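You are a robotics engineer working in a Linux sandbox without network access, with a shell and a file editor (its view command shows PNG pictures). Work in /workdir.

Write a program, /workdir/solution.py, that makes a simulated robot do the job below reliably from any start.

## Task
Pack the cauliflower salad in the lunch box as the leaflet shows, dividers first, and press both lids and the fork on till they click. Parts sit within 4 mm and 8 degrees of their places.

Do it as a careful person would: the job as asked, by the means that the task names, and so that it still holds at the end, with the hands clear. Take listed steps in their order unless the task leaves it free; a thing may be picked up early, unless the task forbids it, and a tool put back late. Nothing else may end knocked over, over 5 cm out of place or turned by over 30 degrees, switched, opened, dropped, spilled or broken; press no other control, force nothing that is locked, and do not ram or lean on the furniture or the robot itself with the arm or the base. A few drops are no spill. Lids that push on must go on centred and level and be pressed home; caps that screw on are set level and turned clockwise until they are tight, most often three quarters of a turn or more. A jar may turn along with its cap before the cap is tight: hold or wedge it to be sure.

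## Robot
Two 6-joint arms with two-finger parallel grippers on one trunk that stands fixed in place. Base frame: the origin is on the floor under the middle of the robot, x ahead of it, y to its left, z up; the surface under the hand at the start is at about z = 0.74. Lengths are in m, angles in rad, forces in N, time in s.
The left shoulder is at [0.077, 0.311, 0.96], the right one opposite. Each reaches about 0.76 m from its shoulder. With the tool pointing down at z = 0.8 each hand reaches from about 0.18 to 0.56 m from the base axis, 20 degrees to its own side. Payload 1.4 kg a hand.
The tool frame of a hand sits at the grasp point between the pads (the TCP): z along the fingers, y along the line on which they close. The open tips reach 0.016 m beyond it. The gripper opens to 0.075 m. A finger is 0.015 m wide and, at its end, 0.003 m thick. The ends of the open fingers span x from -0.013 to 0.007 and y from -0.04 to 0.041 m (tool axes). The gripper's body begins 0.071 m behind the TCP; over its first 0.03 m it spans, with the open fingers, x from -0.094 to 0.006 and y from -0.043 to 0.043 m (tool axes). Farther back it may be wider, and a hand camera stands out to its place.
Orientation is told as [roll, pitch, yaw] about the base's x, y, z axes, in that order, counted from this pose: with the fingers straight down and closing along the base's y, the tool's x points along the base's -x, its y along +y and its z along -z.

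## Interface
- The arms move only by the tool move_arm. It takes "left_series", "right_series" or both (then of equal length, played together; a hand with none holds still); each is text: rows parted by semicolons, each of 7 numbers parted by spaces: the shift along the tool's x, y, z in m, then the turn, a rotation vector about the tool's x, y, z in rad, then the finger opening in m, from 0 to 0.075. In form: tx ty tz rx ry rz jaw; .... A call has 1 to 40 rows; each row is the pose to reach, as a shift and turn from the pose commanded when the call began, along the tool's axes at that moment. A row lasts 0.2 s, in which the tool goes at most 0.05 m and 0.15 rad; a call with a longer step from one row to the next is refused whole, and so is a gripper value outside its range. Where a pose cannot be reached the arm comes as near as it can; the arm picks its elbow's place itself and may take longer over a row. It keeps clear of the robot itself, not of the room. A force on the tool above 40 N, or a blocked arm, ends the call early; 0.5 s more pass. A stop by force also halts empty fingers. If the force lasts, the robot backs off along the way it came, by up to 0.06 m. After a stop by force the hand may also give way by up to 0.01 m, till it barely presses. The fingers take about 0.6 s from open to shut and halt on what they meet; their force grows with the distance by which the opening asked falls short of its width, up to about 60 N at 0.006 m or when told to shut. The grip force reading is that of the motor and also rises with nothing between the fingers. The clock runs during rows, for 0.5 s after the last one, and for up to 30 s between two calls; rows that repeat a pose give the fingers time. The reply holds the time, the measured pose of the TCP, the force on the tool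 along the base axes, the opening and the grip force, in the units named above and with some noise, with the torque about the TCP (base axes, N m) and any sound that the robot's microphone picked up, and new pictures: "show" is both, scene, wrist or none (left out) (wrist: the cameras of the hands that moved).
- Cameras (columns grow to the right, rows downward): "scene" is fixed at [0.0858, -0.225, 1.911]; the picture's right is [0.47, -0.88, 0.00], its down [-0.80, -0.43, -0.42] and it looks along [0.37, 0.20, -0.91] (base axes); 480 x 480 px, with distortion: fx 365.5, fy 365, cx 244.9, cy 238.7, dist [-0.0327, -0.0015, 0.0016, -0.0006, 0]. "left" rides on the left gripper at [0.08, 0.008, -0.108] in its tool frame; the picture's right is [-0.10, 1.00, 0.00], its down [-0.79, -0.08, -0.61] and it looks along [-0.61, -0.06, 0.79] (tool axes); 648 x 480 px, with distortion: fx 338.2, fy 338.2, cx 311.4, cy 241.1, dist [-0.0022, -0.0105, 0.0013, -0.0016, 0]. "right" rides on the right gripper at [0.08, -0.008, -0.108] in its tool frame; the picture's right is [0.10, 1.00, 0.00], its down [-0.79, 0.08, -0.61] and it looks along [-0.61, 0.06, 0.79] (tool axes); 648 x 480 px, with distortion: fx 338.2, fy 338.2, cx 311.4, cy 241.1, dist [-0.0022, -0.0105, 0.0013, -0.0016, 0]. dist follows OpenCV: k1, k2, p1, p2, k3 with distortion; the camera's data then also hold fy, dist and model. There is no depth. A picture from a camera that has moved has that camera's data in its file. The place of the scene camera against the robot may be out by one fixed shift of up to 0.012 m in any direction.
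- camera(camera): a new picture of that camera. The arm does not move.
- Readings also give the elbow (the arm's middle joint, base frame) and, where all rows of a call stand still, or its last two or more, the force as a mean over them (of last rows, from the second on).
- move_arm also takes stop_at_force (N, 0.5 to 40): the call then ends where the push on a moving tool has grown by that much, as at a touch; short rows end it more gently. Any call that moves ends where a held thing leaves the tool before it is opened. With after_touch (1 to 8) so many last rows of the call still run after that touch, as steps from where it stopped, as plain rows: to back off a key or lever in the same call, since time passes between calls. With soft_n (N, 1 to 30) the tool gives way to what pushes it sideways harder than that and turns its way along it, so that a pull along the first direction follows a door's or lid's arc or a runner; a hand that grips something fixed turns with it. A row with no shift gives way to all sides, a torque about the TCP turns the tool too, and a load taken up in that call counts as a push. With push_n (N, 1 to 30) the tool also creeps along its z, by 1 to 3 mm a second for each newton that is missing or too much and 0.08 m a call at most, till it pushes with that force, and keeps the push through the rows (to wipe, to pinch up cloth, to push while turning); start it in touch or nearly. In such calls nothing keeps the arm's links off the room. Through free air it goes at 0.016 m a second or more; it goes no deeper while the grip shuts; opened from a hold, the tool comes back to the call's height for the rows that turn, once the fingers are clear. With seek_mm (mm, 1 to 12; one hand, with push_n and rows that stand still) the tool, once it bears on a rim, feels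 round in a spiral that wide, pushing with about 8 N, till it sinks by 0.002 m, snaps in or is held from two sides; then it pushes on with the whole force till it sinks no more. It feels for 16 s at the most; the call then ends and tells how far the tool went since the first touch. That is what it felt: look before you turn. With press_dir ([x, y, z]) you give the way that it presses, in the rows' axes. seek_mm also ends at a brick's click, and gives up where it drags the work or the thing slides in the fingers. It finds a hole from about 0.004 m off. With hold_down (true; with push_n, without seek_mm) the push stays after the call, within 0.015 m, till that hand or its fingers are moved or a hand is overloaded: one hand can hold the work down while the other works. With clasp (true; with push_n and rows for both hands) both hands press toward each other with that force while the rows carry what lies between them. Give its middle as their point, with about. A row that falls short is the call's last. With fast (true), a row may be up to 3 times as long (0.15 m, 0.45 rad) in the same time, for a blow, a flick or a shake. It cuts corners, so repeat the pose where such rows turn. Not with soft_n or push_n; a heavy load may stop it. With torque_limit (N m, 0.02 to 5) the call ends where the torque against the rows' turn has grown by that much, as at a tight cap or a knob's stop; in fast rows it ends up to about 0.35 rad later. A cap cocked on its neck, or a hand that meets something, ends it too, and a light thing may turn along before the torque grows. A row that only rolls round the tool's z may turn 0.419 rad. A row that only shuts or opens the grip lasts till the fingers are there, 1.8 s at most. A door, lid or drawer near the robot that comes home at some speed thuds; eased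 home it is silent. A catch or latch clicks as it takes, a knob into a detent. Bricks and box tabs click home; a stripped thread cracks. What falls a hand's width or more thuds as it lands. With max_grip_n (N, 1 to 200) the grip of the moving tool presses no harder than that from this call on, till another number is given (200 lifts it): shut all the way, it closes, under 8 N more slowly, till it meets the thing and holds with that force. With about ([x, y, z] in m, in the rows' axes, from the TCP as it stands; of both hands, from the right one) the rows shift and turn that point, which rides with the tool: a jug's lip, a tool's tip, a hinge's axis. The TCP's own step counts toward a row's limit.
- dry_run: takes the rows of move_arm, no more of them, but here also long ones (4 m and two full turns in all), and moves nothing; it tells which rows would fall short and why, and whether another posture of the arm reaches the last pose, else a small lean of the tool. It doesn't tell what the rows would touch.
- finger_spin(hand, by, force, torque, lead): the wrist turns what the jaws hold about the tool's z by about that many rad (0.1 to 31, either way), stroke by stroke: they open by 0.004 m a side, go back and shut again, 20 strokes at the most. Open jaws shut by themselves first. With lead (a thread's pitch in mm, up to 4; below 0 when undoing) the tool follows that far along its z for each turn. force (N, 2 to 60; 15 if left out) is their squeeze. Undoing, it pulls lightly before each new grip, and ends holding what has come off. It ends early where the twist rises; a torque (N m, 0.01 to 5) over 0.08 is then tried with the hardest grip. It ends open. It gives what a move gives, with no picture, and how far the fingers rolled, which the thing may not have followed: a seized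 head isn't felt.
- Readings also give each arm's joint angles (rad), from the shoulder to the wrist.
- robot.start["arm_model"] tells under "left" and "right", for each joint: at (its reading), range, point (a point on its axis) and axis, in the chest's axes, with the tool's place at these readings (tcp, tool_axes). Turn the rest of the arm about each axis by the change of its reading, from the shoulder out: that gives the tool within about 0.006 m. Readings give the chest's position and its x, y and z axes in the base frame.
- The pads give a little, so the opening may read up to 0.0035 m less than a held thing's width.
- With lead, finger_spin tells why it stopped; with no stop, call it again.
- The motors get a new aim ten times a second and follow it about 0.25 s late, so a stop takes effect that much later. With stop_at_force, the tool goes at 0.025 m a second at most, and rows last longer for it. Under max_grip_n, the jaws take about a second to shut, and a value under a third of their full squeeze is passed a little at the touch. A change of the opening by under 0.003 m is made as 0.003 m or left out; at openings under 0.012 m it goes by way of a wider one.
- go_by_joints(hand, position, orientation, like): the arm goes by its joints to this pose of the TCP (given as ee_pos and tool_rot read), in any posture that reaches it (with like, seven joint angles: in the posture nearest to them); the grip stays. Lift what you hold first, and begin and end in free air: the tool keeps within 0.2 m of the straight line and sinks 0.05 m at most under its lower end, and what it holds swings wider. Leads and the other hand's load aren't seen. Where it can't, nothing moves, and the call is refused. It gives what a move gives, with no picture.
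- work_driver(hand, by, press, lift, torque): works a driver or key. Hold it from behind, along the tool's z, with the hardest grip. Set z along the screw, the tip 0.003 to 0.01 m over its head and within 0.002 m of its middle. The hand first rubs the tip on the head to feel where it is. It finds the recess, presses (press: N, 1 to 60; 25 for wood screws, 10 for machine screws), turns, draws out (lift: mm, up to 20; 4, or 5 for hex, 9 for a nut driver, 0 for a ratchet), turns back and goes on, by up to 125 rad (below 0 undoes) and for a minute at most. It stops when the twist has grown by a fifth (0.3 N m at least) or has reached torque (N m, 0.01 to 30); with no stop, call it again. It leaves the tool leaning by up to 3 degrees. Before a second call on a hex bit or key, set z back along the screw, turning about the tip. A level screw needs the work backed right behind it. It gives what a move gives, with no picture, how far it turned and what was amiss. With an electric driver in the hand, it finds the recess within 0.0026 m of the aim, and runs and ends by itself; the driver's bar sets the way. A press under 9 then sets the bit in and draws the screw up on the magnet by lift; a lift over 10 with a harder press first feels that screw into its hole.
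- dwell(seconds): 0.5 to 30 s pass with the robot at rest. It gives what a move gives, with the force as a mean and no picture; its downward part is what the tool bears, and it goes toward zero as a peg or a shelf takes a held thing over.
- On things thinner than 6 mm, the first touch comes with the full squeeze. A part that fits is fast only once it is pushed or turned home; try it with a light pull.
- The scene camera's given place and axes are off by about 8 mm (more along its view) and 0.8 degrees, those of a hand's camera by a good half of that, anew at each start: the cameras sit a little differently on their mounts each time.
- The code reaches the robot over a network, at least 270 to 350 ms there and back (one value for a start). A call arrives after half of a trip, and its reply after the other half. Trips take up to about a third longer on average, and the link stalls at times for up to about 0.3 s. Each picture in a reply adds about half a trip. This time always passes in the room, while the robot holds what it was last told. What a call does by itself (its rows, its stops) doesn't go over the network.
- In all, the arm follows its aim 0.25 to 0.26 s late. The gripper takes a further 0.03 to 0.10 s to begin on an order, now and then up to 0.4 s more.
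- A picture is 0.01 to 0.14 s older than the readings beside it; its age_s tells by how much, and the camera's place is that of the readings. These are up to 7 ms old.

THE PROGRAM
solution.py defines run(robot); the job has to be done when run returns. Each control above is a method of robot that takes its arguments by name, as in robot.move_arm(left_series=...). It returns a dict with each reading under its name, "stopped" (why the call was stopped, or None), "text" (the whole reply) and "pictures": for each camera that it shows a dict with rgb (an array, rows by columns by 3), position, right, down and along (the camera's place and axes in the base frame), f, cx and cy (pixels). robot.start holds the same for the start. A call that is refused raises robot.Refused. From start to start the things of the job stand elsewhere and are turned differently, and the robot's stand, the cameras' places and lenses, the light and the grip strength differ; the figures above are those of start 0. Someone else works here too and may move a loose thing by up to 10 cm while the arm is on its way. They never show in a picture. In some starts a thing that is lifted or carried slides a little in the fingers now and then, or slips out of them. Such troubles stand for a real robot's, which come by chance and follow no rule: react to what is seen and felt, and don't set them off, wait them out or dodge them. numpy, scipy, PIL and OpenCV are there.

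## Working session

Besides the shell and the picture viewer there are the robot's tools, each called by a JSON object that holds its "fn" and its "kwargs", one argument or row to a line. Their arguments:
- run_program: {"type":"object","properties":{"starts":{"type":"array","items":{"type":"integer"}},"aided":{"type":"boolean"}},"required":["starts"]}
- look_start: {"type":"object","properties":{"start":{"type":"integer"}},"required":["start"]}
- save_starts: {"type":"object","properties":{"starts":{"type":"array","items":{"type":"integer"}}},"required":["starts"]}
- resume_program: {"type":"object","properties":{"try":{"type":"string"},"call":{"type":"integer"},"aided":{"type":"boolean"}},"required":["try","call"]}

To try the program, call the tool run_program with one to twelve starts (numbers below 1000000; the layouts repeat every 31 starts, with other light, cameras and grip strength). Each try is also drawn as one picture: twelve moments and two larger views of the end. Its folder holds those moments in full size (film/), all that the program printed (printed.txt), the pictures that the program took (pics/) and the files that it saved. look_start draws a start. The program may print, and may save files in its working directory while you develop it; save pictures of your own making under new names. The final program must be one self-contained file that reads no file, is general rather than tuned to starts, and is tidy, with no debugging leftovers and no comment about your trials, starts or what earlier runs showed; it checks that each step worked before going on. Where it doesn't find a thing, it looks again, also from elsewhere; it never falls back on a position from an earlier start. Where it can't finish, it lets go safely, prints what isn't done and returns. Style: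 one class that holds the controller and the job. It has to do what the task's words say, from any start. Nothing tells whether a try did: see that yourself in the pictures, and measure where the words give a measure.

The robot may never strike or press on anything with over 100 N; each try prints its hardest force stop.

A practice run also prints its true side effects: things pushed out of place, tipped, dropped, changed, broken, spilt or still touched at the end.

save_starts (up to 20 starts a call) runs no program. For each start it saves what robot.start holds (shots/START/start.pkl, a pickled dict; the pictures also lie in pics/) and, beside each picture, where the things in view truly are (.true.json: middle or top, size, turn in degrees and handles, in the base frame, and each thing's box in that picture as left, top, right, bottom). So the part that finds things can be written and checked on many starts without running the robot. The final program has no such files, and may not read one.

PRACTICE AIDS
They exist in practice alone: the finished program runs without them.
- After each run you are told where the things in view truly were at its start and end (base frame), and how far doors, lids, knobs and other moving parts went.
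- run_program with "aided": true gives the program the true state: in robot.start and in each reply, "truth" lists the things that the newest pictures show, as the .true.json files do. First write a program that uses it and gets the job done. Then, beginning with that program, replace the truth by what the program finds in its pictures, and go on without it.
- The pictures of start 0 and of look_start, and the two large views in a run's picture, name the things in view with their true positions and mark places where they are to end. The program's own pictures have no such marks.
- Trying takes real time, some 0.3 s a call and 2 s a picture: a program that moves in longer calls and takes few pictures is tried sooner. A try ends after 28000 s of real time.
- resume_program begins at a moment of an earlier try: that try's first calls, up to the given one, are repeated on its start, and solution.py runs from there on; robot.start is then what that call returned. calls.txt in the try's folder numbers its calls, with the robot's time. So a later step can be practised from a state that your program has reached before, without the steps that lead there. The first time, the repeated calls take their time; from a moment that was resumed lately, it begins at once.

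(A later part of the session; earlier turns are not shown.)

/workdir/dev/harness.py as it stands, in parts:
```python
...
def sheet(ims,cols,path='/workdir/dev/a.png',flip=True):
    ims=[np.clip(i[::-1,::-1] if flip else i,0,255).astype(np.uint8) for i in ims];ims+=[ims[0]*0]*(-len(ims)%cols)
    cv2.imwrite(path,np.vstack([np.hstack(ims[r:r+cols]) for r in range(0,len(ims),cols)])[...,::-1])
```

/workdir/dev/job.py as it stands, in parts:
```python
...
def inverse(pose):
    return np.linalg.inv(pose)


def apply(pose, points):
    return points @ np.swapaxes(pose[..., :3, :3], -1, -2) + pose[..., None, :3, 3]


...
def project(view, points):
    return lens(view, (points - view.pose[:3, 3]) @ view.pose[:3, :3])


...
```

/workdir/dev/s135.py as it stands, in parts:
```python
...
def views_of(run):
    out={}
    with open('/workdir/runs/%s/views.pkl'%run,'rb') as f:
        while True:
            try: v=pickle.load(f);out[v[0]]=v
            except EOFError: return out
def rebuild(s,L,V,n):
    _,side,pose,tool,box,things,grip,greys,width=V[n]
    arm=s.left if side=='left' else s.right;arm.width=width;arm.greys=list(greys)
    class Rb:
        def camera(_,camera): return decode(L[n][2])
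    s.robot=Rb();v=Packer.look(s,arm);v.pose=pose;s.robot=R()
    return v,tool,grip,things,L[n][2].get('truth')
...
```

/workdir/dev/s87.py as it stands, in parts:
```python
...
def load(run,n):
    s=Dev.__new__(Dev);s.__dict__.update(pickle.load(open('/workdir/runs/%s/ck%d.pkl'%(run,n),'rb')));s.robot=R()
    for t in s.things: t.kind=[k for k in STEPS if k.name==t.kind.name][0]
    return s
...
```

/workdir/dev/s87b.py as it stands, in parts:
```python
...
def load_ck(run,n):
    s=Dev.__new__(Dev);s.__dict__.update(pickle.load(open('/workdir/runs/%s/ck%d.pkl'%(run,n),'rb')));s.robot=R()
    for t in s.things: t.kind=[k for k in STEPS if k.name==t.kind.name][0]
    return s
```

```bash
cd /workdir; sed -n 1,115p runs/049_start162/printed.txt | cut -c1-170
```

```text
52 SURVEY
71   admit [('cucumb', 0.22)] []
91   missing [] unsure []
91 PICK divider [ 0.462 -0.223] right cost2.1 direct
93   confirm divider 1 sc1.00 seen1.00 d [-4.4, -2.6, -0.1] e[2.2, -1.4, 0.6] t0/0
102   down [0.2, -0.3, 1.1] [1.2, -0.7, -0.1] att [78.0, 30.0, 0.0] F [1.0, 0.0, 3.0]
106   grip sc0.82 seen0.27 w 2.0 d [0.6, 0.0, 0.1] [0.0, -0.3, -0.0] e[2.4, 2.2, 0.6] t0/0
113   grip sc0.57 seen0.27 w 2.0 d [0.1, 0.0, -0.0] [0.0, -0.0, -0.0] e[3.1, 1.8, 2.8] t0/1
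118   grip sc0.82 seen0.27 w 2.0 d [-0.2, -0.0, -0.1] [0.0, 0.0, -0.0] e[2.4, 1.0, 2.4] t0/1
123   grip sc0.53 seen0.26 w 2.0 d [-0.1, 0.0, -0.0] [-0.0, 0.0, -0.0] e[2.5, 0.5, 3.0] t1/2
134   down [0.9, -0.2, 21.2] [0.1, -0.1, -0.1] att [0.0, 31.0, -0.0] F [-5.0, -6.0, -1.0]
136   grip sc0.81 seen0.27 w 2.0 d [0.2, -0.0, 0.1] [-0.0, -0.1, 0.0] e[1.9, 0.9, 2.3] t0/1
140   grip sc0.83 seen0.27 w 2.0 d [0.0, -0.0, -0.1] [0.0, 0.0, 0.0] e[3.0, 1.0, 0.6] t0/0
142   down [2.2, 2.2, 53.6] [0.5, -0.6, -0.1] att [0.0, 31.0, -0.0] F [-7.0, -9.0, -1.0]
143   grip sc0.83 seen0.27 w 2.0 d [0.0, 0.0, -0.1] [0.0, -0.0, 0.0] e[2.2, 1.3, -0.4] t0/1
148   grip sc0.83 seen0.27 w 2.0 d [0.0, -0.0, -0.0] [0.0, 0.0, 0.0] e[1.9, 0.2, -1.0] t1/1
151   grip sc0.81 seen0.27 w 2.0 d [-0.1, 0.0, -0.0] [-0.0, -0.0, -0.0] e[2.9, 0.3, 2.3] t0/1
160   down [9.8, 8.2, 26.3] [1.7, -3.0, -0.2] att [0.0, 31.0, -0.0] F [5.0, 6.0, 5.0]
162   grip sc0.83 seen0.27 w 2.0 d [-0.1, -0.0, -0.0] [-0.0, -0.1, -0.0] e[2.0, -0.2, -0.2] t3/6
162   down [-3.5, -1.8, 61.3] [1.8, -3.4, 2.1] att [-2.0, 31.0, 0.0] F [-2.0, -2.0, -3.0]
164   grip sc0.83 seen0.27 w 2.0 d [-0.1, 0.0, -0.0] [-0.0, -0.1, -0.0] e[2.5, 0.1, 3.1] t3/5
164   down [-2.5, -1.7, 49.7] [1.7, -3.2, 2.5] att [-3.0, 31.0, -0.0] F [8.0, 9.0, 0.0]
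166   grip sc0.83 seen0.27 w 2.0 d [0.0, -0.0, -0.1] [0.0, -0.1, -0.0] e[2.0, 0.3, 0.2] t4/6
166   down [-5.8, -0.7, 63.0] [1.9, -3.5, 2.4] att [-3.0, 31.0, 0.0] F [-2.0, -3.0, -4.0]
168   grip sc0.78 seen0.26 w 2.0 d [-0.5, 0.0, -0.2] [0.0, 0.1, -0.0] e[2.9, -0.4, 1.9] t3/5
168   down [-4.4, 0.9, 46.6] [1.6, -3.1, 2.5] att [-3.0, 31.0, 0.0] F [8.0, 9.0, 0.0]
170   grip sc0.83 seen0.27 w 2.0 d [0.4, -0.0, 0.1] [0.0, -0.2, -0.0] e[1.6, 0.1, -1.0] t4/6
170   down [-3.0, -2.9, 68.0] [2.3, -3.9, 2.5] att [-3.0, 31.0, 0.0] F [-3.0, -4.0, -3.0]
172   grip sc0.56 seen0.26 w 2.0 d [-0.8, 0.0, -0.3] [0.0, 0.3, 0.0] e[3.3, -0.3, 4.1] t3/5
172   down [-0.4, -2.0, 41.3] [1.6, -2.9, 2.4] att [-2.0, 31.0, 0.0] F [8.0, 9.0, -0.0]
174   grip sc0.83 seen0.27 w 2.0 d [0.8, -0.0, 0.2] [0.0, -0.3, -0.0] e[1.7, 0.4, 0.2] t3/5
174   down [-8.4, -1.9, 55.8] [1.6, -3.2, 2.4] att [-2.0, 31.0, 0.0] F [-1.0, -2.0, -3.0]
175   PUT FAILED
175   PUT FAILED
175   PUT FAILED
175   PUT FAILED
175   PUT FAILED
177   grip sc0.81 seen0.27 w 2.0 d [-0.1, 0.1, -0.1] [-0.0, -0.1, -0.0] e[2.1, -2.5, 1.2] t0/2
185   down [0.7, -0.7, 0.5] [0.1, 0.6, 0.1] att [90.0, 30.0, 0.0] F [1.0, 1.0, 5.0]
187 STUDY divider [ 0.437 -0.02 ]
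193   studied [0.96] e[-0.4, -0.7, 1.4] t0/0
193 PICK divider [ 0.418 -0.212] right cost3.6 direct
195   confirm divider 1 sc0.78 seen0.87 d [-3.0, -0.8, -0.3] e[2.2, 2.5, -0.1] t0/0
204   down [-2.2, 0.0, -0.8] [-1.0, 1.2, 0.1] att [78.0, 45.0, -0.0] F [-1.0, -0.0, 3.0]
208   grip sc0.77 seen0.39 w 2.0 d [1.0, 0.1, -0.2] [0.0, -0.5, -0.0] e[2.5, 1.5, -1.4] t1/1
215   grip sc0.88 seen0.39 w 2.0 d [-0.1, -0.0, -0.2] [0.0, -0.1, -0.0] e[3.1, 1.1, -2.6] t1/2
219   grip sc0.96 seen0.39 w 2.0 d [0.0, 0.0, 0.2] [-0.0, 0.0, 0.0] e[3.6, 1.7, -2.0] t0/1
225   down [5.6, 5.2, 37.3] [1.0, -1.6, 0.4] att [-2.0, 43.0, -0.0] F [5.0, 5.0, 4.0]
227   grip sc0.88 seen0.39 w 2.0 d [0.1, 0.0, -0.1] [-0.0, -0.1, -0.0] e[3.2, 1.6, -2.9] t2/3
232   grip sc0.91 seen0.38 w 2.0 d [-0.1, -0.0, -0.2] [0.0, 0.0, 0.0] e[4.9, 3.4, -1.9] t1/1
237   grip sc0.49 seen0.39 w 2.0 d [-0.4, 0.0, -0.1] [-0.0, 0.1, -0.0] e[4.7, 1.9, 0.7] t2/3
247   down [8.0, 6.8, 40.7] [2.1, -1.9, 0.1] att [-3.0, 43.0, -0.0] F [-8.0, -8.0, 1.0]
249   grip sc0.90 seen0.38 w 2.0 d [0.2, -0.0, -0.2] [0.0, -0.2, -0.0] e[4.3, 0.8, -2.2] t2/3
254   grip sc0.92 seen0.38 w 2.0 d [-0.3, -0.1, -0.5] [0.1, 0.3, 0.0] e[4.4, 0.6, 2.5] t0/0
259   grip sc0.95 seen0.39 w 2.0 d [0.5, 0.1, 0.2] [-0.1, -0.4, -0.0] e[3.6, 0.4, 0.9] t0/0
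265   down [4.8, 5.5, 40.6] [0.8, -1.8, -0.3] att [-4.0, 43.0, -0.0] F [-5.0, -6.0, 1.0]
267   grip sc0.88 seen0.38 w 2.0 d [-0.1, -0.0, -0.2] [0.0, 0.0, -0.0] e[3.2, 0.5, -2.0] t1/2
   ! 271 move_arm ['stopped in row 5 (right hand): the arm was blocked; the commanded pose is now the measured one']
274   grip sc0.84 seen0.37 w 2.0 d [-1.4, -0.2, -1.1] [0.1, 0.9, -0.0] e[4.0, -0.5, 0.2] t2/2
277   grip sc0.97 seen0.38 w 2.0 d [1.5, 0.1, 0.2] [-0.1, -0.7, -0.0] e[3.3, -0.4, 2.1] t0/0
287   down [9.5, 5.9, 37.7] [1.4, -3.0, -0.6] att [-5.0, 43.0, -0.0] F [-2.0, -1.0, 2.0]
289   grip sc0.87 seen0.38 w 2.0 d [-0.1, 0.0, 0.1] [-0.0, -0.2, -0.0] e[3.8, -0.5, 2.2] t3/4
294   grip sc0.94 seen0.37 w 2.0 d [0.1, -0.0, -0.1] [-0.0, -0.0, 0.0] e[1.6, 0.0, -1.8] t1/1
299   grip sc0.95 seen0.38 w 2.0 d [-0.1, -0.0, 0.1] [0.0, 0.2, 0.0] e[2.4, -0.5, -0.1] t0/1
   ! 308 move_arm ['stopped in row 5 (right hand): the arm was blocked; the commanded pose is now the measured one']
310   down [2.3, 1.2, 40.8] [1.0, 0.1, 0.2] att [-5.0, 43.0, -0.0] F [-1.0, -1.0, 0.0]
312   grip sc0.96 seen0.38 w 2.0 d [0.3, 0.0, 0.1] [-0.0, -0.1, 0.0] e[2.1, -0.7, -0.9] t0/1
315   grip sc0.96 seen0.38 w 2.0 d [-0.1, -0.0, -0.1] [0.0, 0.1, 0.0] e[1.9, 0.3, -0.6] t0/0
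319   down [9.5, 7.0, 42.7] [1.9, -2.7, -0.3] att [-5.0, 43.0, -0.0] F [7.0, 8.0, 3.0]
321   grip sc0.80 seen0.37 w 2.0 d [-0.2, 0.1, 0.1] [-0.0, -0.1, -0.0] e[2.7, 0.6, -1.0] t3/4
326   grip sc0.97 seen0.38 w 2.0 d [-0.1, 0.0, -0.1] [-0.0, -0.0, -0.0] e[3.3, -0.3, 1.0] t0/1
329   grip sc0.97 seen0.37 w 2.0 d [0.1, 0.0, 0.0] [-0.0, -0.0, 0.0] e[3.3, -0.8, 2.2] t0/1
336   down [0.2, 0.1, 1.1] [0.1, -0.2, 0.2] att [-5.0, 43.0, -0.0] F [1.0, 3.0, 2.0]
336   let go est[0.2, -2.8, 1.2] t0 F [1.0, 3.0, 2.0]
339   confirm divider 1 sc1.00 seen0.74 d [-0.3, -0.7, -0.1] est[-0.3, -0.7, -0.1] t0 TRUE[0.0, -0.5, 0.0] t0
339 PICK divider [ 0.436 -0.021] left cost0.5 direct
342   confirm divider 1 sc1.00 seen0.98 d [0.4, -0.6, 0.2] e[0.0, -1.3, 1.6] t0/0
352   down [-0.1, -0.3, 0.3] [0.1, -0.0, -0.1] att [-90.0, 22.0, 0.0] F [1.0, 0.0, 3.0]
356   grip sc0.81 seen0.35 w 2.0 d [0.7, 0.0, 0.3] [0.0, -0.1, -0.0] e[0.9, -1.0, 2.1] t0/1
363   grip sc0.84 seen0.35 w 2.0 d [0.1, 0.0, 0.1] [0.0, 0.1, -0.0] e[1.1, -0.9, 1.9] t0/1
367   down [8.7, -5.1, 43.0] [-1.4, -2.0, -0.1] att [-5.0, 22.0, 0.0] F [2.0, -1.0, 4.0]
369   grip sc0.81 seen0.35 w 2.0 d [-0.2, 0.0, 0.3] [0.0, -0.2, -0.0] e[0.8, -1.0, 1.4] t2/1
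374   grip sc0.84 seen0.35 w 2.0 d [0.1, -0.0, 0.0] [0.0, 0.1, -0.0] e[0.9, -0.8, 2.5] t0/1
378   down [6.7, -5.0, 43.4] [-1.4, -1.9, -0.2] att [-5.0, 22.0, -0.0] F [-8.0, 5.0, 1.0]
380   grip sc0.85 seen0.35 w 2.0 d [-0.2, 0.0, 0.2] [0.0, -0.2, 0.0] e[1.1, -1.6, 1.1] t1/0
385   grip sc0.86 seen0.35 w 2.0 d [0.1, -0.0, 0.0] [0.0, 0.1, -0.0] e[0.6, -0.2, 1.1] t0/1
390   down [6.3, -3.5, 39.9] [-1.1, -1.4, -0.2] att [-5.0, 22.0, 0.0] F [-2.0, 1.0, 5.0]
392   grip sc0.84 seen0.35 w 2.0 d [-0.0, 0.0, 0.0] [0.0, 0.1, -0.0] e[1.9, -1.0, 1.8] t0/0
397   grip sc0.81 seen0.35 w 2.0 d [0.0, 0.0, -0.0] [0.0, 0.0, -0.0] e[1.9, -0.7, 0.7] t0/1
400   grip sc0.83 seen0.35 w 2.0 d [0.0, -0.0, -0.0] [0.0, 0.0, 0.0] e[2.0, -0.5, 2.1] t0/1
405   down [4.0, -2.8, 43.9] [-0.7, -1.3, 0.0] att [-4.0, 22.0, 0.0] F [-3.0, 2.0, 2.0]
407   grip sc0.84 seen0.35 w 2.0 d [-0.0, 0.0, 0.1] [0.0, 0.0, -0.0] e[2.2, -0.7, 1.4] t1/1
412   grip sc0.90 seen0.32 w 2.0 d [0.1, 0.0, -0.0] [-0.0, 0.0, -0.0] e[2.6, -0.3, 1.5] t0/1
418   down [8.0, -4.3, 42.2] [-1.5, -1.9, 0.1] att [-4.0, 22.0, 0.0] F [-6.0, 4.0, 4.0]
420   grip sc0.83 seen0.35 w 2.0 d [-0.1, -0.0, 0.1] [0.0, -0.1, 0.0] e[2.2, -1.0, 0.7] t1/2
425   grip sc0.82 seen0.35 w 2.0 d [-0.0, -0.0, 0.0] [0.0, -0.1, -0.0] e[2.4, -0.8, 1.5] t0/0
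429   grip sc0.92 seen0.32 w 2.0 d [-0.0, 0.0, 0.1] [0.0, 0.0, -0.0] e[3.5, -1.0, 0.7] t0/0
433   down [4.0, -2.6, 42.1] [-0.6, -1.3, 0.2] att [-4.0, 22.0, 0.0] F [0.0, -0.0, 4.0]
435   grip sc0.84 seen0.35 w 2.0 d [-0.1, -0.0, 0.1] [0.0, -0.0, -0.0] e[3.5, -1.0, 1.6] t0/1
437   grip sc0.83 seen0.35 w 2.0 d [0.0, 0.0, 0.0] [-0.0, -0.0, 0.0] e[3.7, -1.8, 1.3] t0/1
442   grip sc0.83 seen0.35 w 2.0 d [-0.0, -0.0, 0.0] [0.0, -0.0, 0.0] e[3.7, -2.0, 2.1] t0/1
446   down [6.8, -3.1, 42.9] [-1.4, -1.4, -0.2] att [-4.0, 22.0, 0.0] F [-10.0, 6.0, 1.0]
448   grip sc0.83 seen0.35 w 2.0 d [0.1, -0.0, -0.2] [-0.0, 0.1, 0.0] e[2.9, -1.6, 0.9] t1/1
453   grip sc0.80 seen0.35 w 2.0 d [0.0, 0.0, 0.0] [-0.0, 0.0, -0.0] e[0.2, 0.6, -0.4] t0/1
458   grip sc0.81 seen0.35 w 2.0 d [-0.0, -0.0, 0.1] [0.0, -0.0, -0.0] e[0.3, 0.3, 0.3] t0/1
468   down [6.3, -4.4, 42.1] [-0.4, -2.2, 0.0] att [-4.0, 22.0, 0.0] F [-8.0, 3.0, 5.0]
470   grip sc0.92 seen0.32 w 2.0 d [0.0, 0.0, -0.2] [-0.0, 0.1, 0.0] e[2.0, -1.5, 1.0] t1/2
473   grip sc0.92 seen0.32 w 2.0 d [0.0, 0.0, -0.0] [-0.0, -0.0, 0.0] e[0.3, -0.4, 0.3] t0/0
475   grip sc0.84 seen0.35 w 2.0 d [-0.1, -0.0, 0.0] [-0.0, -0.1, 0.0] e[0.5, 0.0, -0.3] t0/0
481   down [0.5, 0.7, 0.7] [-0.5, -0.0, -0.1] att [-3.0, 22.0, 0.0] F [2.0, -2.0, 6.0]
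481   let go est[-3.1, 0.5, 0.8] t0 F [2.0, -2.0, 6.0]
484   confirm divider 1 sc0.97 seen0.79 d [-1.1, 0.3, -0.1] est[-1.1, 0.2, -0.1] t0 TRUE[0.0, -0.1, 0.0] t0
484 DONE divider
484 PICK floret [0.48  0.232] left cost3.7 direct
486   confirm floret 1 sc0.98 seen1.00 d [0.2, 0.5, -0.0] e[0.3, 1.0, -0.7] t0/0
```

```bash
cd /workdir/dev; OMP_NUM_THREADS=1 python s137.py 2>&1 | cut -c1-330
```

```text
030_start38 | (-1.0 -23.5 t0)OK | (0.0 34.5 t1)OK
031_start38 | (0.0 0.5 t0)39 (1.0 2.5 t0)OK | (5.0 5.0 t1)OK
033_start39 | (-0.9 -1.1 t1)OK | (-0.8 -0.9 t1)OK
033_start40 | (-0.4 -0.5 t1)43 (-0.5 1.5 t0)OK | (-1.4 -1.1 t1)OK
033_start41 | (0.4 0.5 t0)OK | (0.3 -1.1 t1)OK
033_start42 | (0.3 -1.5 t1)OK | (-0.8 -0.2 t1)OK
034_start33 | (0.0 -0.5 t5)26 (2.2 1.5 t5)6 (1.2 0.5 t2)OK | (-1.0 0.0 t0)OK
034_start40 | (0.6 0.5 t3)OK | (-1.4 -1.1 t0)OK
034_start41 | (-0.6 -0.5 t1)OK | (0.4 -0.0 t0)OK
034_start42 | (0.2 -0.5 t0)5 | (0.3 -1.1 t1)OK
035_start42 | (-1.8 -0.6 t1)40 (-1.7 -1.6 t1)39 (-1.8 -0.6 t0)OK | (0.2 -0.1 t3)13 (1.1 1.0 t2)10 (-1.7 -1.2 t2)OK
035_start64 | (0.0 0.5 t0)OK | (0.0 0.0 t1)OK
035_start67 | (-0.8 0.5 t1)43 (-0.8 -0.5 t0)OK | (0.2 -0.0 t0)OK
035_start69 | (0.0 0.5 t1)OK | (1.0 0.0 t0)OK
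038_start100 | (-1.0 -0.5 t0)45 (0.0 0.5 t0)42 (-1.2 0.5 t0)53 (2.8 0.6 t0)42 (0.0 1.5 t1)OK | (1.0 0.5 t0)OK | | | (-0.2 1.0 t0)OK
038_start62 | (-1.0 -0.5 t0)OK | (-1.0 -0.3 t0)OK
038_start63 | (0.2 0.5 t0)OK | (0.2 -0.1 t0)OK
038_start65 | (-0.2 -0.5 t0)OK | (0.6 -0.3 t2)40 (-0.5 0.6 t2)7 (-2.3 0.5 t2)41 (-0.1 -1.3 t2)8 (0.8 -0.2 t2)12 (-0.9 -2.4 t3)7 (-2.0 -1.5 t2)40 (3.8 0.1 t1)42 (-0.3 0.7 t2)OK
038_start66 | (-0.4 0.5 t1)OK | (-0.2 -0.1 t0)OK
038_start68 | (1.0 0.5 t3)9 (2.0 1.5 t3)OK | (0.0 -1.0 t0)43 (-1.0 0.0 t0)OK
039_start12 | (1.0 0.5 t0)OK | (-1.0 1.0 t0)OK
039_start13 | (-1.8 1.5 t0)OK | (0.2 -1.0 t0)OK
039_start14 | (-1.2 -0.2 t0)OK | (-0.1 0.5 t0)OK
039_start15 | (1.0 0.5 t0)OK | (0.0 0.0 t0)OK
039_start16 | (-1.3 1.6 t0)39 (-1.3 1.6 t1)40 (-2.4 0.6 t0)39 (0.6 0.5 t0)41 (0.7 1.5 t0)40 (-0.4 -0.5 t0)40 (-5.4 0.8 t0)41 (2.7 1.4 t0)41 (0.7 1.5 t1)38 (-0.4 0.5 t0)39 (-1.4 0.6 t0)40 (0.6 0.5 t0)41 (-0.3 2.5 t0)42 (-0.4 -0.5 t1)41 (-3.4 -0.3 t0)OK | (-0.4 -0.0 t0)OK
039_start17 | (-1.0 0.5 t0)OK | (0.0 -1.0 t1)OK
046_start109 | (-0.3 1.5 t0)OK | (-0.4 -0.0 t2)OK
046_start126 | (0.0 0.5 t0)OK | (0.0 0.0 t0)OK
046_start129 | (0.2 0.5 t0)OK | (0.2 -0.0 t1)OK
046_start131 | (0.0 0.5 t0)OK | (0.0 0.0 t1)OK
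046_start138 | (-1.2 -0.2 t0)OK | (-1.3 -0.4 t0)OK
046_start140 | (-0.4 0.5 t1)OK | (-0.4 1.0 t0)OK
049_start155 | (-1.0 -0.5 t0)OK | (-0.1 0.8 t0)OK
049_start158 | (-0.2 -0.5 t0)OK | (-1.3 0.6 t1)OK
049_start160 | (-0.8 0.5 t1)OK | (0.2 -1.0 t0)OK
049_start162 | (0.0 -0.5 t2)21 (1.0 0.5 t0)53 (0.0 -0.5 t1)26 (-0.5 2.5 t6)61 (-1.5 1.5 t5)49 (-0.5 2.5 t6)63 (-2.5 1.4 t5)46 (0.5 3.5 t6)68 (-1.5 1.5 t5)41 (-1.4 0.5 t5)55 | (-0.4 0.5 t1)37 (0.4 -0.5 t3)40 (-1.7 -1.6 t0)40 (-1.0 3.5 t0)37 (0.9 0.6 t1)40 (2.9 0.8 t0)42 (0.1 -1.5 t1)OK | (2.1 -1.0 t1)43 (1.1 -1.1 t1)43 (0.2 -2.2 
049_start165 | (-0.6 -0.5 t1)OK | (-0.6 -0.1 t0)OK
049_start167 | (2.0 0.5 t1)OK | (0.0 0.0 t1)OK
049_start169 | (-0.3 -0.3 t0)OK | (-0.3 -0.5 t0)OK
049_start171 | (-2.4 0.6 t8)42 (-2.1 1.7 t6)45 (-0.4 0.5 t7)35 (-3.2 -0.2 t8)53 (2.0 0.4 t6)33 (2.0 -0.6 t6)32 (1.0 -0.5 t5)35 (1.0 -0.5 t5)35 (1.0 -0.5 t6)31 (0.8 -0.5 t5)35 (-112.7 -109.3 t3)7 (-111.5 -108.6 t2)7 (-36.0 -123.2 t2)5 (-33.0 -123.8 t3)6 | (-0.8 -0.1 t0)OK
```

```bash
cd /workdir/dev; cat s135.py; cat harness.py; cat s87b.py; ls /workdir/runs/049_start162 | head -30; ls /workdir/runs/049_start162/pics | head
```

```text
from s87b import *
def views_of(run):
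    out={}
    with open('/workdir/runs/%s/views.pkl'%run,'rb') as f:
        while True:
            try: v=pickle.load(f);out[v[0]]=v
            except EOFError: return out
def rebuild(s,L,V,n):
    _,side,pose,tool,box,things,grip,greys,width=V[n]
    arm=s.left if side=='left' else s.right;arm.width=width;arm.greys=list(greys)
    class Rb:
        def camera(_,camera): return decode(L[n][2])
    s.robot=Rb();v=Packer.look(s,arm);v.pose=pose;s.robot=R()
    return v,tool,grip,things,L[n][2].get('truth')
def draw(v,pose,parts,col,im):
    for p in parts:
        pts,_=outline(v,apply(pose,p.corners),0.002)
        for u in project(v,pts): cv2.circle(im,tuple(np.int32(np.rint(u))),0,col,-1)
if __name__=='__main__':
    run='049_start171';L=load('/workdir/runs/'+run);V=views_of(run);s=load_ck(run,75);ims=[]
    for n in range(76,100):
        name,kw,r=L[n];print(n,name,r.get('right_gripper_width'),r.get('right_ft_force'),[ (np.round(t['centre'],4).tolist(),t['tilt']) for t in r.get('truth') or [] if t['name']=='divider'])
    for n in (77,88,95,218):
        v,tool,grip,things,T=rebuild(s,L,V,n);im=np.ascontiguousarray(np.clip(v.image*1.3,0,255).astype(np.uint8))
        if grip is not None: draw(v,tool@inverse(grip),DIVIDER.parts,(255,0,0),im)
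        ims.append(im)
    sheet(ims,2)
"""Development only: records every call, and keeps checkpoints for resume_program."""
import pickle,sys,os,time,traceback,cv2,numpy as np
np.set_printoptions(precision=4,suppress=True,linewidth=170)
class Rec:
    def __init__(s,robot):
        s.r=robot;s.Refused=robot.Refused;s.start=robot.start;s.n=0;s.f=open('log.pkl','wb');s.truth=robot.start.get('truth');s.put('start',{},robot.start);s.last=robot.start
    def put(s,name,kw,r):
        r=dict(r);r['pictures']={k:{**p,'rgb':cv2.imencode('.png',p['rgb'],[cv2.IMWRITE_PNG_COMPRESSION,1])[1]} for k,p in (r.get('pictures') or {}).items()}
        pickle.dump((name,kw,r),s.f);s.f.flush()
    def __getattr__(s,name):
        def call(**kw):
            r=getattr(s.r,name)(**kw);s.n+=1;s.put(name,kw,r);s.last=r
            if r.get('truth'): s.truth=r['truth']
            notes=[l for l in r['text'].split('\n') if l and not l.startswith(('left_','right_','chest','time','stops so','left joints allow','right joints allow'))]
            if notes and name!='camera': print('   !',s.n,name,notes)
            return r
        return call
def load(path):
    out=[]
    with open(path+'/log.pkl','rb') as f:
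        while True:
            try: out.append(pickle.load(f))
            except EOFError: return out
def decode(r):
    r=dict(r);r['pictures']={k:{**p,'rgb':cv2.imdecode(p['rgb'],1)} for k,p in r['pictures'].items()};return r
class Replay:
    def __init__(s,path,at=0): s.L=load(path);s.start=decode(s.L[0][2]);s.n=at;s.Refused=KeyError;s.truth=None
    def __getattr__(s,name):
        def call(**kw):
            s.n+=1;assert s.L[s.n][0]==name,(s.n,name,s.L[s.n][0]);r=decode(s.L[s.n][2]);s.truth=r.get('truth') or s.truth;s.last=r;return r
        return call
def sheet(ims,cols,path='/workdir/dev/a.png',flip=True):
    ims=[np.clip(i[::-1,::-1] if flip else i,0,255).astype(np.uint8) for i in ims];ims+=[ims[0]*0]*(-len(ims)%cols)
    cv2.imwrite(path,np.vstack([np.hstack(ims[r:r+cols]) for r in range(0,len(ims),cols)])[...,::-1])
from devrun import *
class R: 
    n=0;truth=None
def load_ck(run,n):
    s=Dev.__new__(Dev);s.__dict__.update(pickle.load(open('/workdir/runs/%s/ck%d.pkl'%(run,n),'rb')));s.robot=R()
    for t in s.things: t.kind=[k for k in STEPS if k.name==t.kind.name][0]
    return s
calls.txt
ck1009.pkl
ck1040.pkl
ck1084.pkl
ck1091.pkl
ck1097.pkl
ck1141.pkl
ck193.pkl
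ck339.pkl
ck484.pkl
ck512.pkl
ck556.pkl
ck583.pkl
ck619.pkl
ck647.pkl
ck672.pkl
ck697.pkl
ck730.pkl
ck771.pkl
ck813.pkl
ck842.pkl
ck870.pkl
ck905.pkl
ck91.pkl
ck939.pkl
ck960.pkl
film
film.png
log.pkl
pics
000_left.json
000_left.png
000_right.json
000_right.png
000_scene.json
000_scene.png
004_right.json
004_right.png
006_right.json
006_right.png
```

```bash
cd /workdir/dev; cat src/b_pics.py
```

```text
# ---------------------------------------------------------------------------------- pictures

def lens(view, points):
    """Pixels of points that are given in the camera's own frame."""
    x, y = np.moveaxis(points[..., :2] / np.maximum(points[..., 2:], 1e-3), -1, 0)
    k1, k2, p1, p2, k3 = view.dist
    r = np.minimum(x * x + y * y, 2.5)
    gain = 1 + r * (k1 + r * (k2 + r * k3))
    bent = np.stack([x * gain + 2 * p1 * x * y + p2 * (r + 2 * x * x),
                     y * gain + 2 * p2 * x * y + p1 * (r + 2 * y * y)], -1)
    return bent * view.focal + view.centre


def project(view, points):
    return lens(view, (points - view.pose[:3, 3]) @ view.pose[:3, :3])


def rays(view, pixels):
    matrix = np.array([[view.focal[0], 0, view.centre[0]], [0, view.focal[1], view.centre[1]], [0, 0, 1]])
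    flat = cv2.undistortPoints(np.array(pixels, float).reshape(-1, 1, 2), matrix, view.dist).reshape(-1, 2)
    return np.c_[flat, np.ones(len(flat))] @ view.pose[:3, :3].T


def on_height(view, pixels, z):
    """Where the pixels' lines of sight meet a level plane."""
    way = rays(view, pixels)
    return view.pose[:3, 3] + way * ((z - view.pose[2, 3]) / np.minimum(way[:, 2], -0.05))[:, None]


def in_view(view, point):
    """Whether the point is in the picture and not behind the gripper."""
    ahead = unit(point - view.pose[:3, 3]) @ view.pose[:3, 2] > 0.5
    return ahead and sample(view.gripper, project(view, point[None]), outside=1.0).item() < 0.5


def sample(image, pixels, outside=None):
    pixels = np.clip(pixels, -1e4, 1e4).astype(np.float32).reshape((len(pixels), -1, 2))
    border = dict(borderMode=cv2.BORDER_REPLICATE) if outside is None else dict(borderValue=outside)
    return cv2.remap(image, pixels[..., 0], pixels[..., 1], cv2.INTER_LINEAR, **border)


def ramp(values, low, high):
    return np.clip((values - low) / (high - low), 0, 1).astype(np.float32)


def disc(radius):
    return cv2.getStructuringElement(cv2.MORPH_ELLIPSE, (2 * radius + 1, 2 * radius + 1))


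def blobs(mask, least):
    """The pixels (column, row) of each connected patch of at least that area, the largest first."""
    count, labels, stats, _ = cv2.connectedComponentsWithStats(mask.astype(np.uint8))
    order = sorted(range(1, count), key=lambda i: -stats[i, cv2.CC_STAT_AREA])
    return [np.argwhere(labels == i)[:, ::-1] for i in order if stats[i, cv2.CC_STAT_AREA] >= least]


def band(values, a, b, c, d):
    return ramp(values, a, b) * ramp(values, d, c)


def colour(view, name):
    """How well each pixel matches a named colour, from 0 to 1."""
    if name not in view.colours:
        r, g, b = np.moveaxis(cv2.GaussianBlur(view.image, (0, 0), 0.7) + 6, -1, 0)
        view.colours[name] = COLOURS[name](np.log(r / g), np.log(b / g), g).astype(np.float16)
    return view.colours[name].astype(np.float32)


# By the logarithms of red and of blue over green, and by brightness, in pictures that give the gripper this grey.
GRIPPER_GREY = 42.5
COLOURS = {
    "teal": lambda r, b, g: ramp(r - np.minimum(b + 0.1, 0), -0.13, -0.32),
    "not teal": lambda r, b, g: 1 - COLOURS["teal"](r, b, g),
    "white": lambda r, b, g: band(r, -0.45, -0.25, 0.08, 0.16) * ramp(b, -0.24, -0.14) * ramp(g, 55, 80),
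    "cream": lambda r, b, g: band(r + 0.7 * b, -0.4, -0.22, -0.01, 0.03) * band(b, -0.26, -0.19, -0.05, -0.015)
                             * ramp(g, 50, 75),
    "pale green": lambda r, b, g: band(r, -0.33, -0.24, -0.03, 0.03) * band(b, -0.62, -0.52, -0.17, -0.09)
                                  * ramp(g, 65, 95),
    "stalk": lambda r, b, g: ramp(r + b, -0.11, -0.16) * band(b, -0.5, -0.4, -0.15, -0.11)
                             * band(r, -0.3, -0.2, 0.12, 0.17),
    "dark green": lambda r, b, g: band(r - 0.3 * b, -0.42, -0.3, 0.3, 0.4) * ramp(r + b, -0.1, -0.22) * ramp(g, 85, 60),
    "cucumber": lambda r, b, g: np.maximum(COLOURS["pale green"](r, b, g), COLOURS["dark green"](r, b, g)),
    "pot": lambda r, b, g: np.maximum(COLOURS["pale green"](r, b, g), COLOURS["white"](r, b, g)),
    "green": lambda r, b, g: ramp(r, 0.0, -0.2) * ramp(b, -0.45, -0.62) * ramp(g, 25, 40),
    "yellow": lambda r, b, g: band(r, -0.2, -0.05, 0.4, 0.48) * ramp(b, -0.45, -0.7),
    "orange": lambda r, b, g: ramp(r, 0.27, 0.4) * ramp(b + 3 * r, -0.1, 0.2),
}


def cleared(view):
    """The view with the contrast restored that the box's hazy lid takes away."""
    image = np.clip(125 + 1.7 * (view.image - 125), 0, 255)
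    return Record(**{**vars(view), "image": image, "colours": {}, "ceiling": 255})


def gripper_mask(view, mount, jaw):
    """Where the fingers and the gripper's body cover the picture."""
    cuts = finger(jaw, np.array([16.0, 3, -10, -19, -31, -50, -70]))
    pieces = [np.vstack(pair) * (1, side, 1) for pair in zip(cuts, cuts[1:]) for side in (1, -1)]
    pieces.append(np.vstack([grid([-94, 6], [-20, 20], [-62]), grid([-94, 6], [-42, 42], [-70, -86])]))
    mask = np.zeros(view.image.shape[:2], np.uint8)
    for corners in pieces:
        pixels = lens(view, apply(inverse(mount), corners / 1000))
        cv2.fillConvexPoly(mask, cv2.convexHull(np.int32(np.rint(pixels))), 1)
    return mask


def grey_of(pixels):
    """The mean colour of the gripper's pixels, without glints and stray background."""
    light = pixels.sum(1)
    return pixels[light < 1.5 * np.median(light)].mean(0)


def fingertip_pixels(views):
    """The two fingertips: what stays dark while the background changes from picture to picture."""
    light = np.max([view.image.max(2) for view in views], 0).astype(np.float32)
    soft = cv2.GaussianBlur(light, (0, 0), 1)
    dark = soft < np.median(soft[440:, 250:400]) + 45
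    pixels = blobs(cv2.morphologyEx(dark.astype(np.uint8), cv2.MORPH_OPEN, disc(2)), 1)[0]
    tips = []
    for half in (pixels[pixels[:, 0] < 310], pixels[pixels[:, 0] >= 310]):
        u, v = np.rint(half[half[:, 1] <= half[:, 1].min() + 1].mean(0)).astype(int)
        patch = cv2.resize(light[v - 9:v + 12, u - 12:u + 13], None, fx=8, fy=8, interpolation=cv2.INTER_CUBIC)
        rows, columns = np.nonzero(patch < (np.median(patch[:32]) + patch[120:].min()) / 2)
        top = np.sort(rows)[20]
        tips.append((np.array([columns[rows < top + 16].mean(), top]) + 0.5) / 8 - 0.5 + (u - 12, v - 9))
    return np.array(tips)


def find_edges(view, name, pixels, normals, width):
    """The best edge along each outward normal: how far off it is, its merit, and whether the place
    is in view and not lost in glare. An edge counts most where the named colour ends at it."""
    steps = np.arange(-width - 4, width + 4.01, 0.5)
    strip = pixels[:, None] + steps[:, None] * normals[:, None]
    hidden = cv2.dilate(sample(view.gripper, strip, outside=1.0), np.ones((1, 11), np.uint8)) > 0
    kernel = np.float32([[1, 1, 1, 1, 1, 0, -1, -1, -1, -1, -1]]) / 5
    across = sample(view.image, strip)
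    middle = len(steps) // 2
    shown = ~hidden[:, middle] & (across[:, middle - 4:middle + 5].min((1, 2)) < 0.96 * view.ceiling)
    change = cv2.filter2D(np.log(across + 25), -1, kernel)
    contrast = np.hypot(change.mean(2), 2.5 * np.ptp(change, axis=2))
    fall = cv2.filter2D(sample(colour(view, name), strip), -1, kernel)
    merit = ramp(contrast, 0.05, 0.2) * (0.4 + 0.6 * np.minimum(1.25 * fall, 1))
    merit[hidden] = merit[:, :8] = merit[:, -8:] = 0
    rank = merit * (1 - 0.3 * np.abs(steps) / steps[-1]) * (1 + 0.3 * np.sqrt(contrast))
    best, each = np.clip(rank.argmax(1), 8, len(steps) - 9), np.arange(len(pixels))
    across = across[each[:, None], best[:, None] + np.arange(-5, 6)]
    outer = across[:, -2:].mean(1, keepdims=True)
    jump = across[:, :2].mean(1, keepdims=True) - outer
    cover = np.clip(((across - outer) * jump).sum(-1) / ((jump ** 2).sum(-1) + 1e-6), 0, 1)
    return steps[best] + (cover.sum(1) - 5.5) / 2, merit[each, best], shown


def outline(view, corners, spacing):
    """Evenly spaced points on the outline of a convex body, with the outward normals in the picture."""
    eye = view.pose[:3, 3]
    shadow = (corners[:, :2] - eye[:2]) / np.maximum(eye[2] - corners[:, 2:], 0.005)
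    hull = corners[cv2.convexHull(np.float32(shadow), returnPoints=False).ravel()]
    sides = np.roll(hull, -1, 0) - hull
    run = np.r_[0, np.cumsum(length(sides))]
    along = np.arange(spacing / 2, run[-1], spacing)
    index = np.searchsorted(run, along) - 1
    points = hull[index] + unit(sides[index]) * (along - run[index])[:, None]
    tangent = unit(project(view, points + 1e-4 * unit(sides[index])) - project(view, points))
    return points, np.c_[-tangent[:, 1], tangent[:, 0]]


def part(corners, name, spacing=0.002, above=-1.0, weight=1.0, behind=(), rough=0.0):
    """A convex piece of a thing, its colour and how rough its outline is. That counts from a height
    on, and where it is not behind the solids that stand for other pieces."""
    return Record(corners=corners, colour=name, spacing=spacing, above=above, weight=weight, behind=behind, rough=rough)


def edge_marks(view, pose, piece, width, screens):
    """Points of a part's outline with the edges that the picture shows near them."""
    points, normals = outline(view, apply(pose, piece.corners), piece.spacing)
    own, pixels, eye = apply(inverse(pose), points), project(view, points), view.pose[:3, 3]
    scale = max(width / 6, 0.5, piece.rough * view.focal[0] / length(pose[:3, 3] - eye))
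    gaps, merit, shown = find_edges(view, piece.colour, pixels, normals, max(width, int(3 * scale)))
    wanted = own[:, 2] > piece.above
    free = wanted & ((points - eye) @ view.pose[:3, 2] > 0.03)
    for block in list(screens) + carried(pose, piece.behind):
        free &= ~blocked(eye, points, block)
    good = free & (merit > 0.25)
    return Record(view=view, own=own[good], normals=normals[good], edges=(pixels + gaps[:, None] * normals)[good],
                  merit=merit[good], weight=piece.weight, scale=np.full(good.sum(), scale),
                  wanted=wanted.sum(), visible=(free & (shown | good)).sum())


def fit(views, guess, parts, spread, widths, screens=(), axes=np.eye(3)):
    """Moves a pose till the outlines of its parts lie on the edges in the pictures.

    spread is the uncertainty of the guess along and about the axes, widths are the search widths in
    pixels, and screens are solids that may hide the thing. Also tells how much of the outline was
    in view, as a part (seen) and in points (visible), and the share of that which was matched.
    """
    root = np.kron(np.eye(2), axes) / spread
    pose, prior = guess, root @ root.T
    for width in widths:
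        marks = [edge_marks(view, pose, piece, width, screens) for view in views for piece in parts]
        visible = sum(mark.visible for mark in marks)
        seen = visible / max(sum(mark.wanted for mark in marks), 1)
        if sum(len(mark.own) for mark in marks) < 6:
            return Record(pose=guess, information=prior, share=0.0, seen=seen, visible=visible)
        merit = np.concatenate([mark.merit for mark in marks])
        trust = np.concatenate([mark.merit * mark.weight for mark in marks]) ** 2
        scale, firm = np.concatenate([mark.scale for mark in marks]), prior * (10 if width > 10 else 1)
        for _ in range(4):
            misses, rows = [], []
            for mark in marks:
                points = apply(pose, mark.own)
                along = (project(mark.view, points + np.eye(4, 3)[:, None] * 1e-5) - mark.edges) * mark.normals
                slope = (along[:3] - along[3]).sum(-1).T / 1e-5
                misses.append(along[3].sum(-1))
                rows.append(np.c_[slope, np.cross(points - pose[:3, 3], slope)])
            misses, rows = np.concatenate(misses), np.vstack(rows)
            weights = trust / (scale ** 2 + misses ** 2)
            information = rows.T @ (rows * weights[:, None]) + firm
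            pose = moved(pose, -np.linalg.solve(information, rows.T @ (weights * misses) + firm @ offset(pose, guess)))
    share = merit[np.abs(misses) < 2.5 * scale].sum() / visible
    return Record(pose=pose, information=information, share=share, seen=seen, visible=visible)


def spot(points, name, poor=0.1, good=0.5, behind=()):
    """Points within a thing, the colour that they show, and what share of it is poor or good."""
    return Record(points=points, colour=name, poor=poor, good=good, behind=behind)


def filling(views, pose, area, screens, lenient):
    """How well the pictures show the colour of a spot, from 0 to 1. If lenient, glare counts as hidden."""
    points = apply(pose, area.points)
    count = len(points) / 8
    total = count * (0.25 * area.poor + 0.75 * area.good)
    for view in views:
        pixels = project(view, points)
        free = sample(view.gripper, pixels, outside=1.0).ravel() < 0.5
        shown, light = sample(colour(view, area.colour), pixels).ravel(), sample(view.image, pixels)[:, 0]
        if lenient:
            free &= (shown > 0.5) | (light.min(1) < 0.85 * view.ceiling) & (light.max(1) < 0.97 * view.ceiling)
        for block in list(screens) + carried(pose, area.behind):
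            free &= ~blocked(view.pose[:3, 3], points, block)
        total, count = total + shown[free].sum(), count + free.sum()
    return float(ramp(total / count, area.poor, area.good))


def hollow(views, pose):
    """Whether the pot's lid shows its open side at the top of this pose. The wall inside its rim is
    then much darker than the rim."""
    shades = [1.0]
    for view in views:
        rim, wall = (project(view, apply(pose, ring(radius, 0.012))) for radius in (0.024, 0.0205))
        free = sample(view.gripper, rim, outside=1.0) + sample(view.gripper, wall, outside=1.0) == 0
        free &= sample(colour(view, "green"), rim) > 0.5
        shades += list(sample(view.image, wall)[free, 1] / sample(view.image, rim)[free, 1])
    return np.percentile(shades, 20) < 0.75


def box_guesses(view):
    """Rough poses of the box from the largest filled patches of its colour. Such a patch may be cut
    off at any side, and the camera's pitch may be well off."""
    filled = cv2.morphologyEx((colour(view, "teal") > 0.5).astype(np.uint8), cv2.MORPH_CLOSE, disc(3))
    for pixels in blobs(cv2.morphologyEx(filled, cv2.MORPH_OPEN, disc(4)), 3000)[:2]:
        for share in ((0.5, 0.5), (0, 0), (0, 1), (1, 0), (1, 1)):
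            for pitch in (0, -0.06, 0.06, -0.12, 0.12):
                pitched = Record(**{**vars(view), "pose": view.pose @ frame(about(0, pitch))})
                points = on_height(pitched, pixels[::7], TABLE + 0.03)
                yaw = (np.radians(cv2.minAreaRect(np.float32(points[:, :2]))[2]) + np.pi / 4) % (np.pi / 2) - np.pi / 4
                own = (points @ about(2, yaw))[:, :2]
                spare = np.minimum(np.ptp(own, axis=0) - BOX_SIZE[:2] - 0.02, 0)
                middle = (own.min(0) + own.max(0)) / 2 + spare * (np.array(share) - 0.5)
                yield view.pose @ inverse(pitched.pose) @ level(0, 0, TABLE, yaw) @ shift(*middle)


def evidence(views, name, xs, ys, height):
    """A map of a level plane: how well the views agree that each cell has this colour."""
    cells, total, weights = grid(xs, ys, [TABLE + height]), 0, 0
    for view in views:
        way = cells - view.pose[:3, 3]
        pixels = project(view, cells).reshape(len(xs), len(ys), 2)
        weight = ((unit(way) @ view.pose[:3, 2] > 0.5) / np.maximum(length(way), 0.25) ** 3).reshape(pixels.shape[:2])
        weight *= 1 - sample(view.gripper, pixels, outside=1.0)
        total, weights = total + weight * sample(colour(view, name), pixels), weights + weight
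    return np.float32(total / (weights + 2))


def patches(views, face, low, high, count, lift=0.0):
    """The poses, within these bounds and so far above the table, at which a coloured face stands
    out most from its surround."""
    cell = 0.002
    rim = int(max(face.size) / 2 / cell) + 12
    steps = np.arange(-rim, rim + 1) * cell
    xs, ys = (np.arange(a + steps[0], b + steps[-1], cell) for a, b in zip(low, high))
    seen = evidence(views, face.colour, xs, ys, face.height + lift)
    xs, ys, scores = xs[rim:-rim], ys[rim:-rim], []
    yaws = np.arange(0, np.pi, 0.05) if face.size[0] != face.size[1] else [0.0]
    for yaw in yaws:
        shape = solid(level(0, 0, -0.5, yaw), (*face.size, 1), face.corner)
        gap = distance(grid(steps, steps, [0]), shape).reshape(len(steps), -1)
        inside, around = gap < 0, (gap > 0.012) & (gap < 0.022)
        kernel = np.float32(inside / inside.sum() - 0.8 * around / around.sum())
        scores.append(cv2.filter2D(seen, -1, kernel)[rim:-rim, rim:-rim])
    score, turn, poses = np.max(scores, 0), np.argmax(scores, 0), []
    while len(poses) < count and score.max() > 0.2:
        i, j = np.unravel_index(score.argmax(), score.shape)
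        poses.append(level(xs[i], ys[j], TABLE + lift, yaws[turn[i, j]]))
        shape = solid(raised(poses[-1], -0.5), (*face.size, 1), face.corner)
        score[distance(grid(xs, ys, [TABLE]), shape).reshape(score.shape) < 0.016] = 0
    return poses
```

```bash
cd /workdir/dev; cat > s138.py <<'E'
from s135 import *
offers=pickle.load(open('offers.pkl','rb'))
run=sys.argv[1];pick=[int(a) for a in sys.argv[2].split(',')]
L=load('/workdir/runs/'+run);V=views_of(run)
cks=sorted(int(os.path.basename(p)[2:-4]) for p in glob.glob('/workdir/runs/%s/ck*.pkl'%run));s=load_ck(run,cks[0])
O=[o for o in offers if o[0]==run];ims=[]
for i in pick:
    _,g,n,r,d,att=O[i];print(i,g,n,r,d)
    v,tool,grip,things,T=rebuild(s,L,V,g)
    im=np.ascontiguousarray(np.clip(v.image*1.2,0,255).astype(np.uint8))
    pose=tool@inverse(grip)
    u=project(v,apply(pose,np.array([[0.077*np.sign(pose[0,0]),0,0.02]])))[0].astype(int)
    x0=np.clip(u[0]-70,0,648-140);y0=np.clip(u[1]-50,0,480-280)
    ims.append(cv2.resize(im[y0:y0+280,x0:x0+140],None,fx=3,fy=3,interpolation=cv2.INTER_CUBIC))
sheet(ims,4,flip=False)
E
OMP_NUM_THREADS=1 python s138.py 039_start16 0,3,5,14
```

```text
0 97 103 (np.float64(-1.3168916383508795), np.float64(1.5868558642953488), 0) (3.7, 3.4, 39.0)
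3 136 142 (np.float64(0.6280314749153262), np.float64(0.4835544170548895), 0) (3.5, 2.2, 41.9)
5 159 165 (np.float64(-0.42293401608219233), np.float64(-0.46273916145674227), 0) (7.2, 3.9, 40.5)
14 271 278 (np.float64(-3.4188226203459164), np.float64(-0.30573129272790966), 0) (0.3, -0.5, 0.8)
```

View /workdir/dev/a.png

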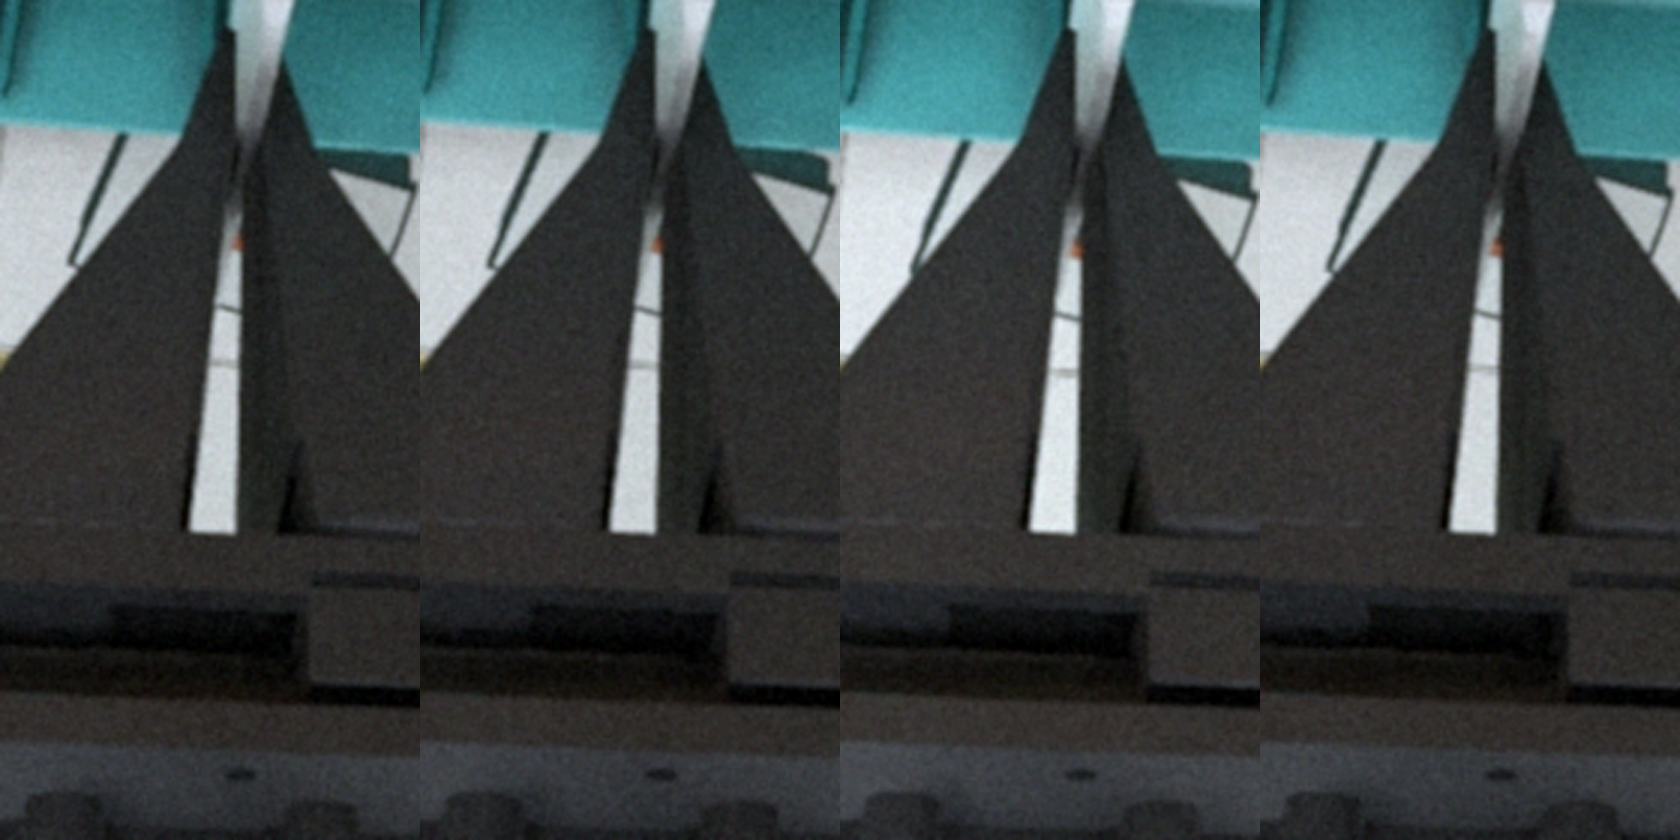

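```bash
cd /workdir/dev; cat > s138.py <<'E'
from s135 import *
offers=pickle.load(open('offers.pkl','rb'))
run=sys.argv[1];pick=[int(a) for a in sys.argv[2].split(',')]
L=load('/workdir/runs/'+run);V=views_of(run)
cks=sorted(int(os.path.basename(p)[2:-4]) for p in glob.glob('/workdir/runs/%s/ck*.pkl'%run));s=load_ck(run,cks[0])
O=[o for o in offers if o[0]==run];ims=[]
for i in pick:
    _,g,n,r,d,att=O[i];print(i,g,n,r,d)
    v,tool,grip,things,T=rebuild(s,L,V,g)
    im=np.ascontiguousarray(np.clip(v.image*1.2,0,255).astype(np.uint8))
    ims.append(cv2.resize(im[0:340,130:530],None,fx=2,fy=2,interpolation=cv2.INTER_CUBIC))
sheet(ims,2,flip=False)
E
OMP_NUM_THREADS=1 python s138.py 039_start16 0,3,5,14
```

```text
0 97 103 (np.float64(-1.3168916383508795), np.float64(1.5868558642953488), 0) (3.7, 3.4, 39.0)
3 136 142 (np.float64(0.6280314749153262), np.float64(0.4835544170548895), 0) (3.5, 2.2, 41.9)
5 159 165 (np.float64(-0.42293401608219233), np.float64(-0.46273916145674227), 0) (7.2, 3.9, 40.5)
14 271 278 (np.float64(-3.4188226203459164), np.float64(-0.30573129272790966), 0) (0.3, -0.5, 0.8)
```

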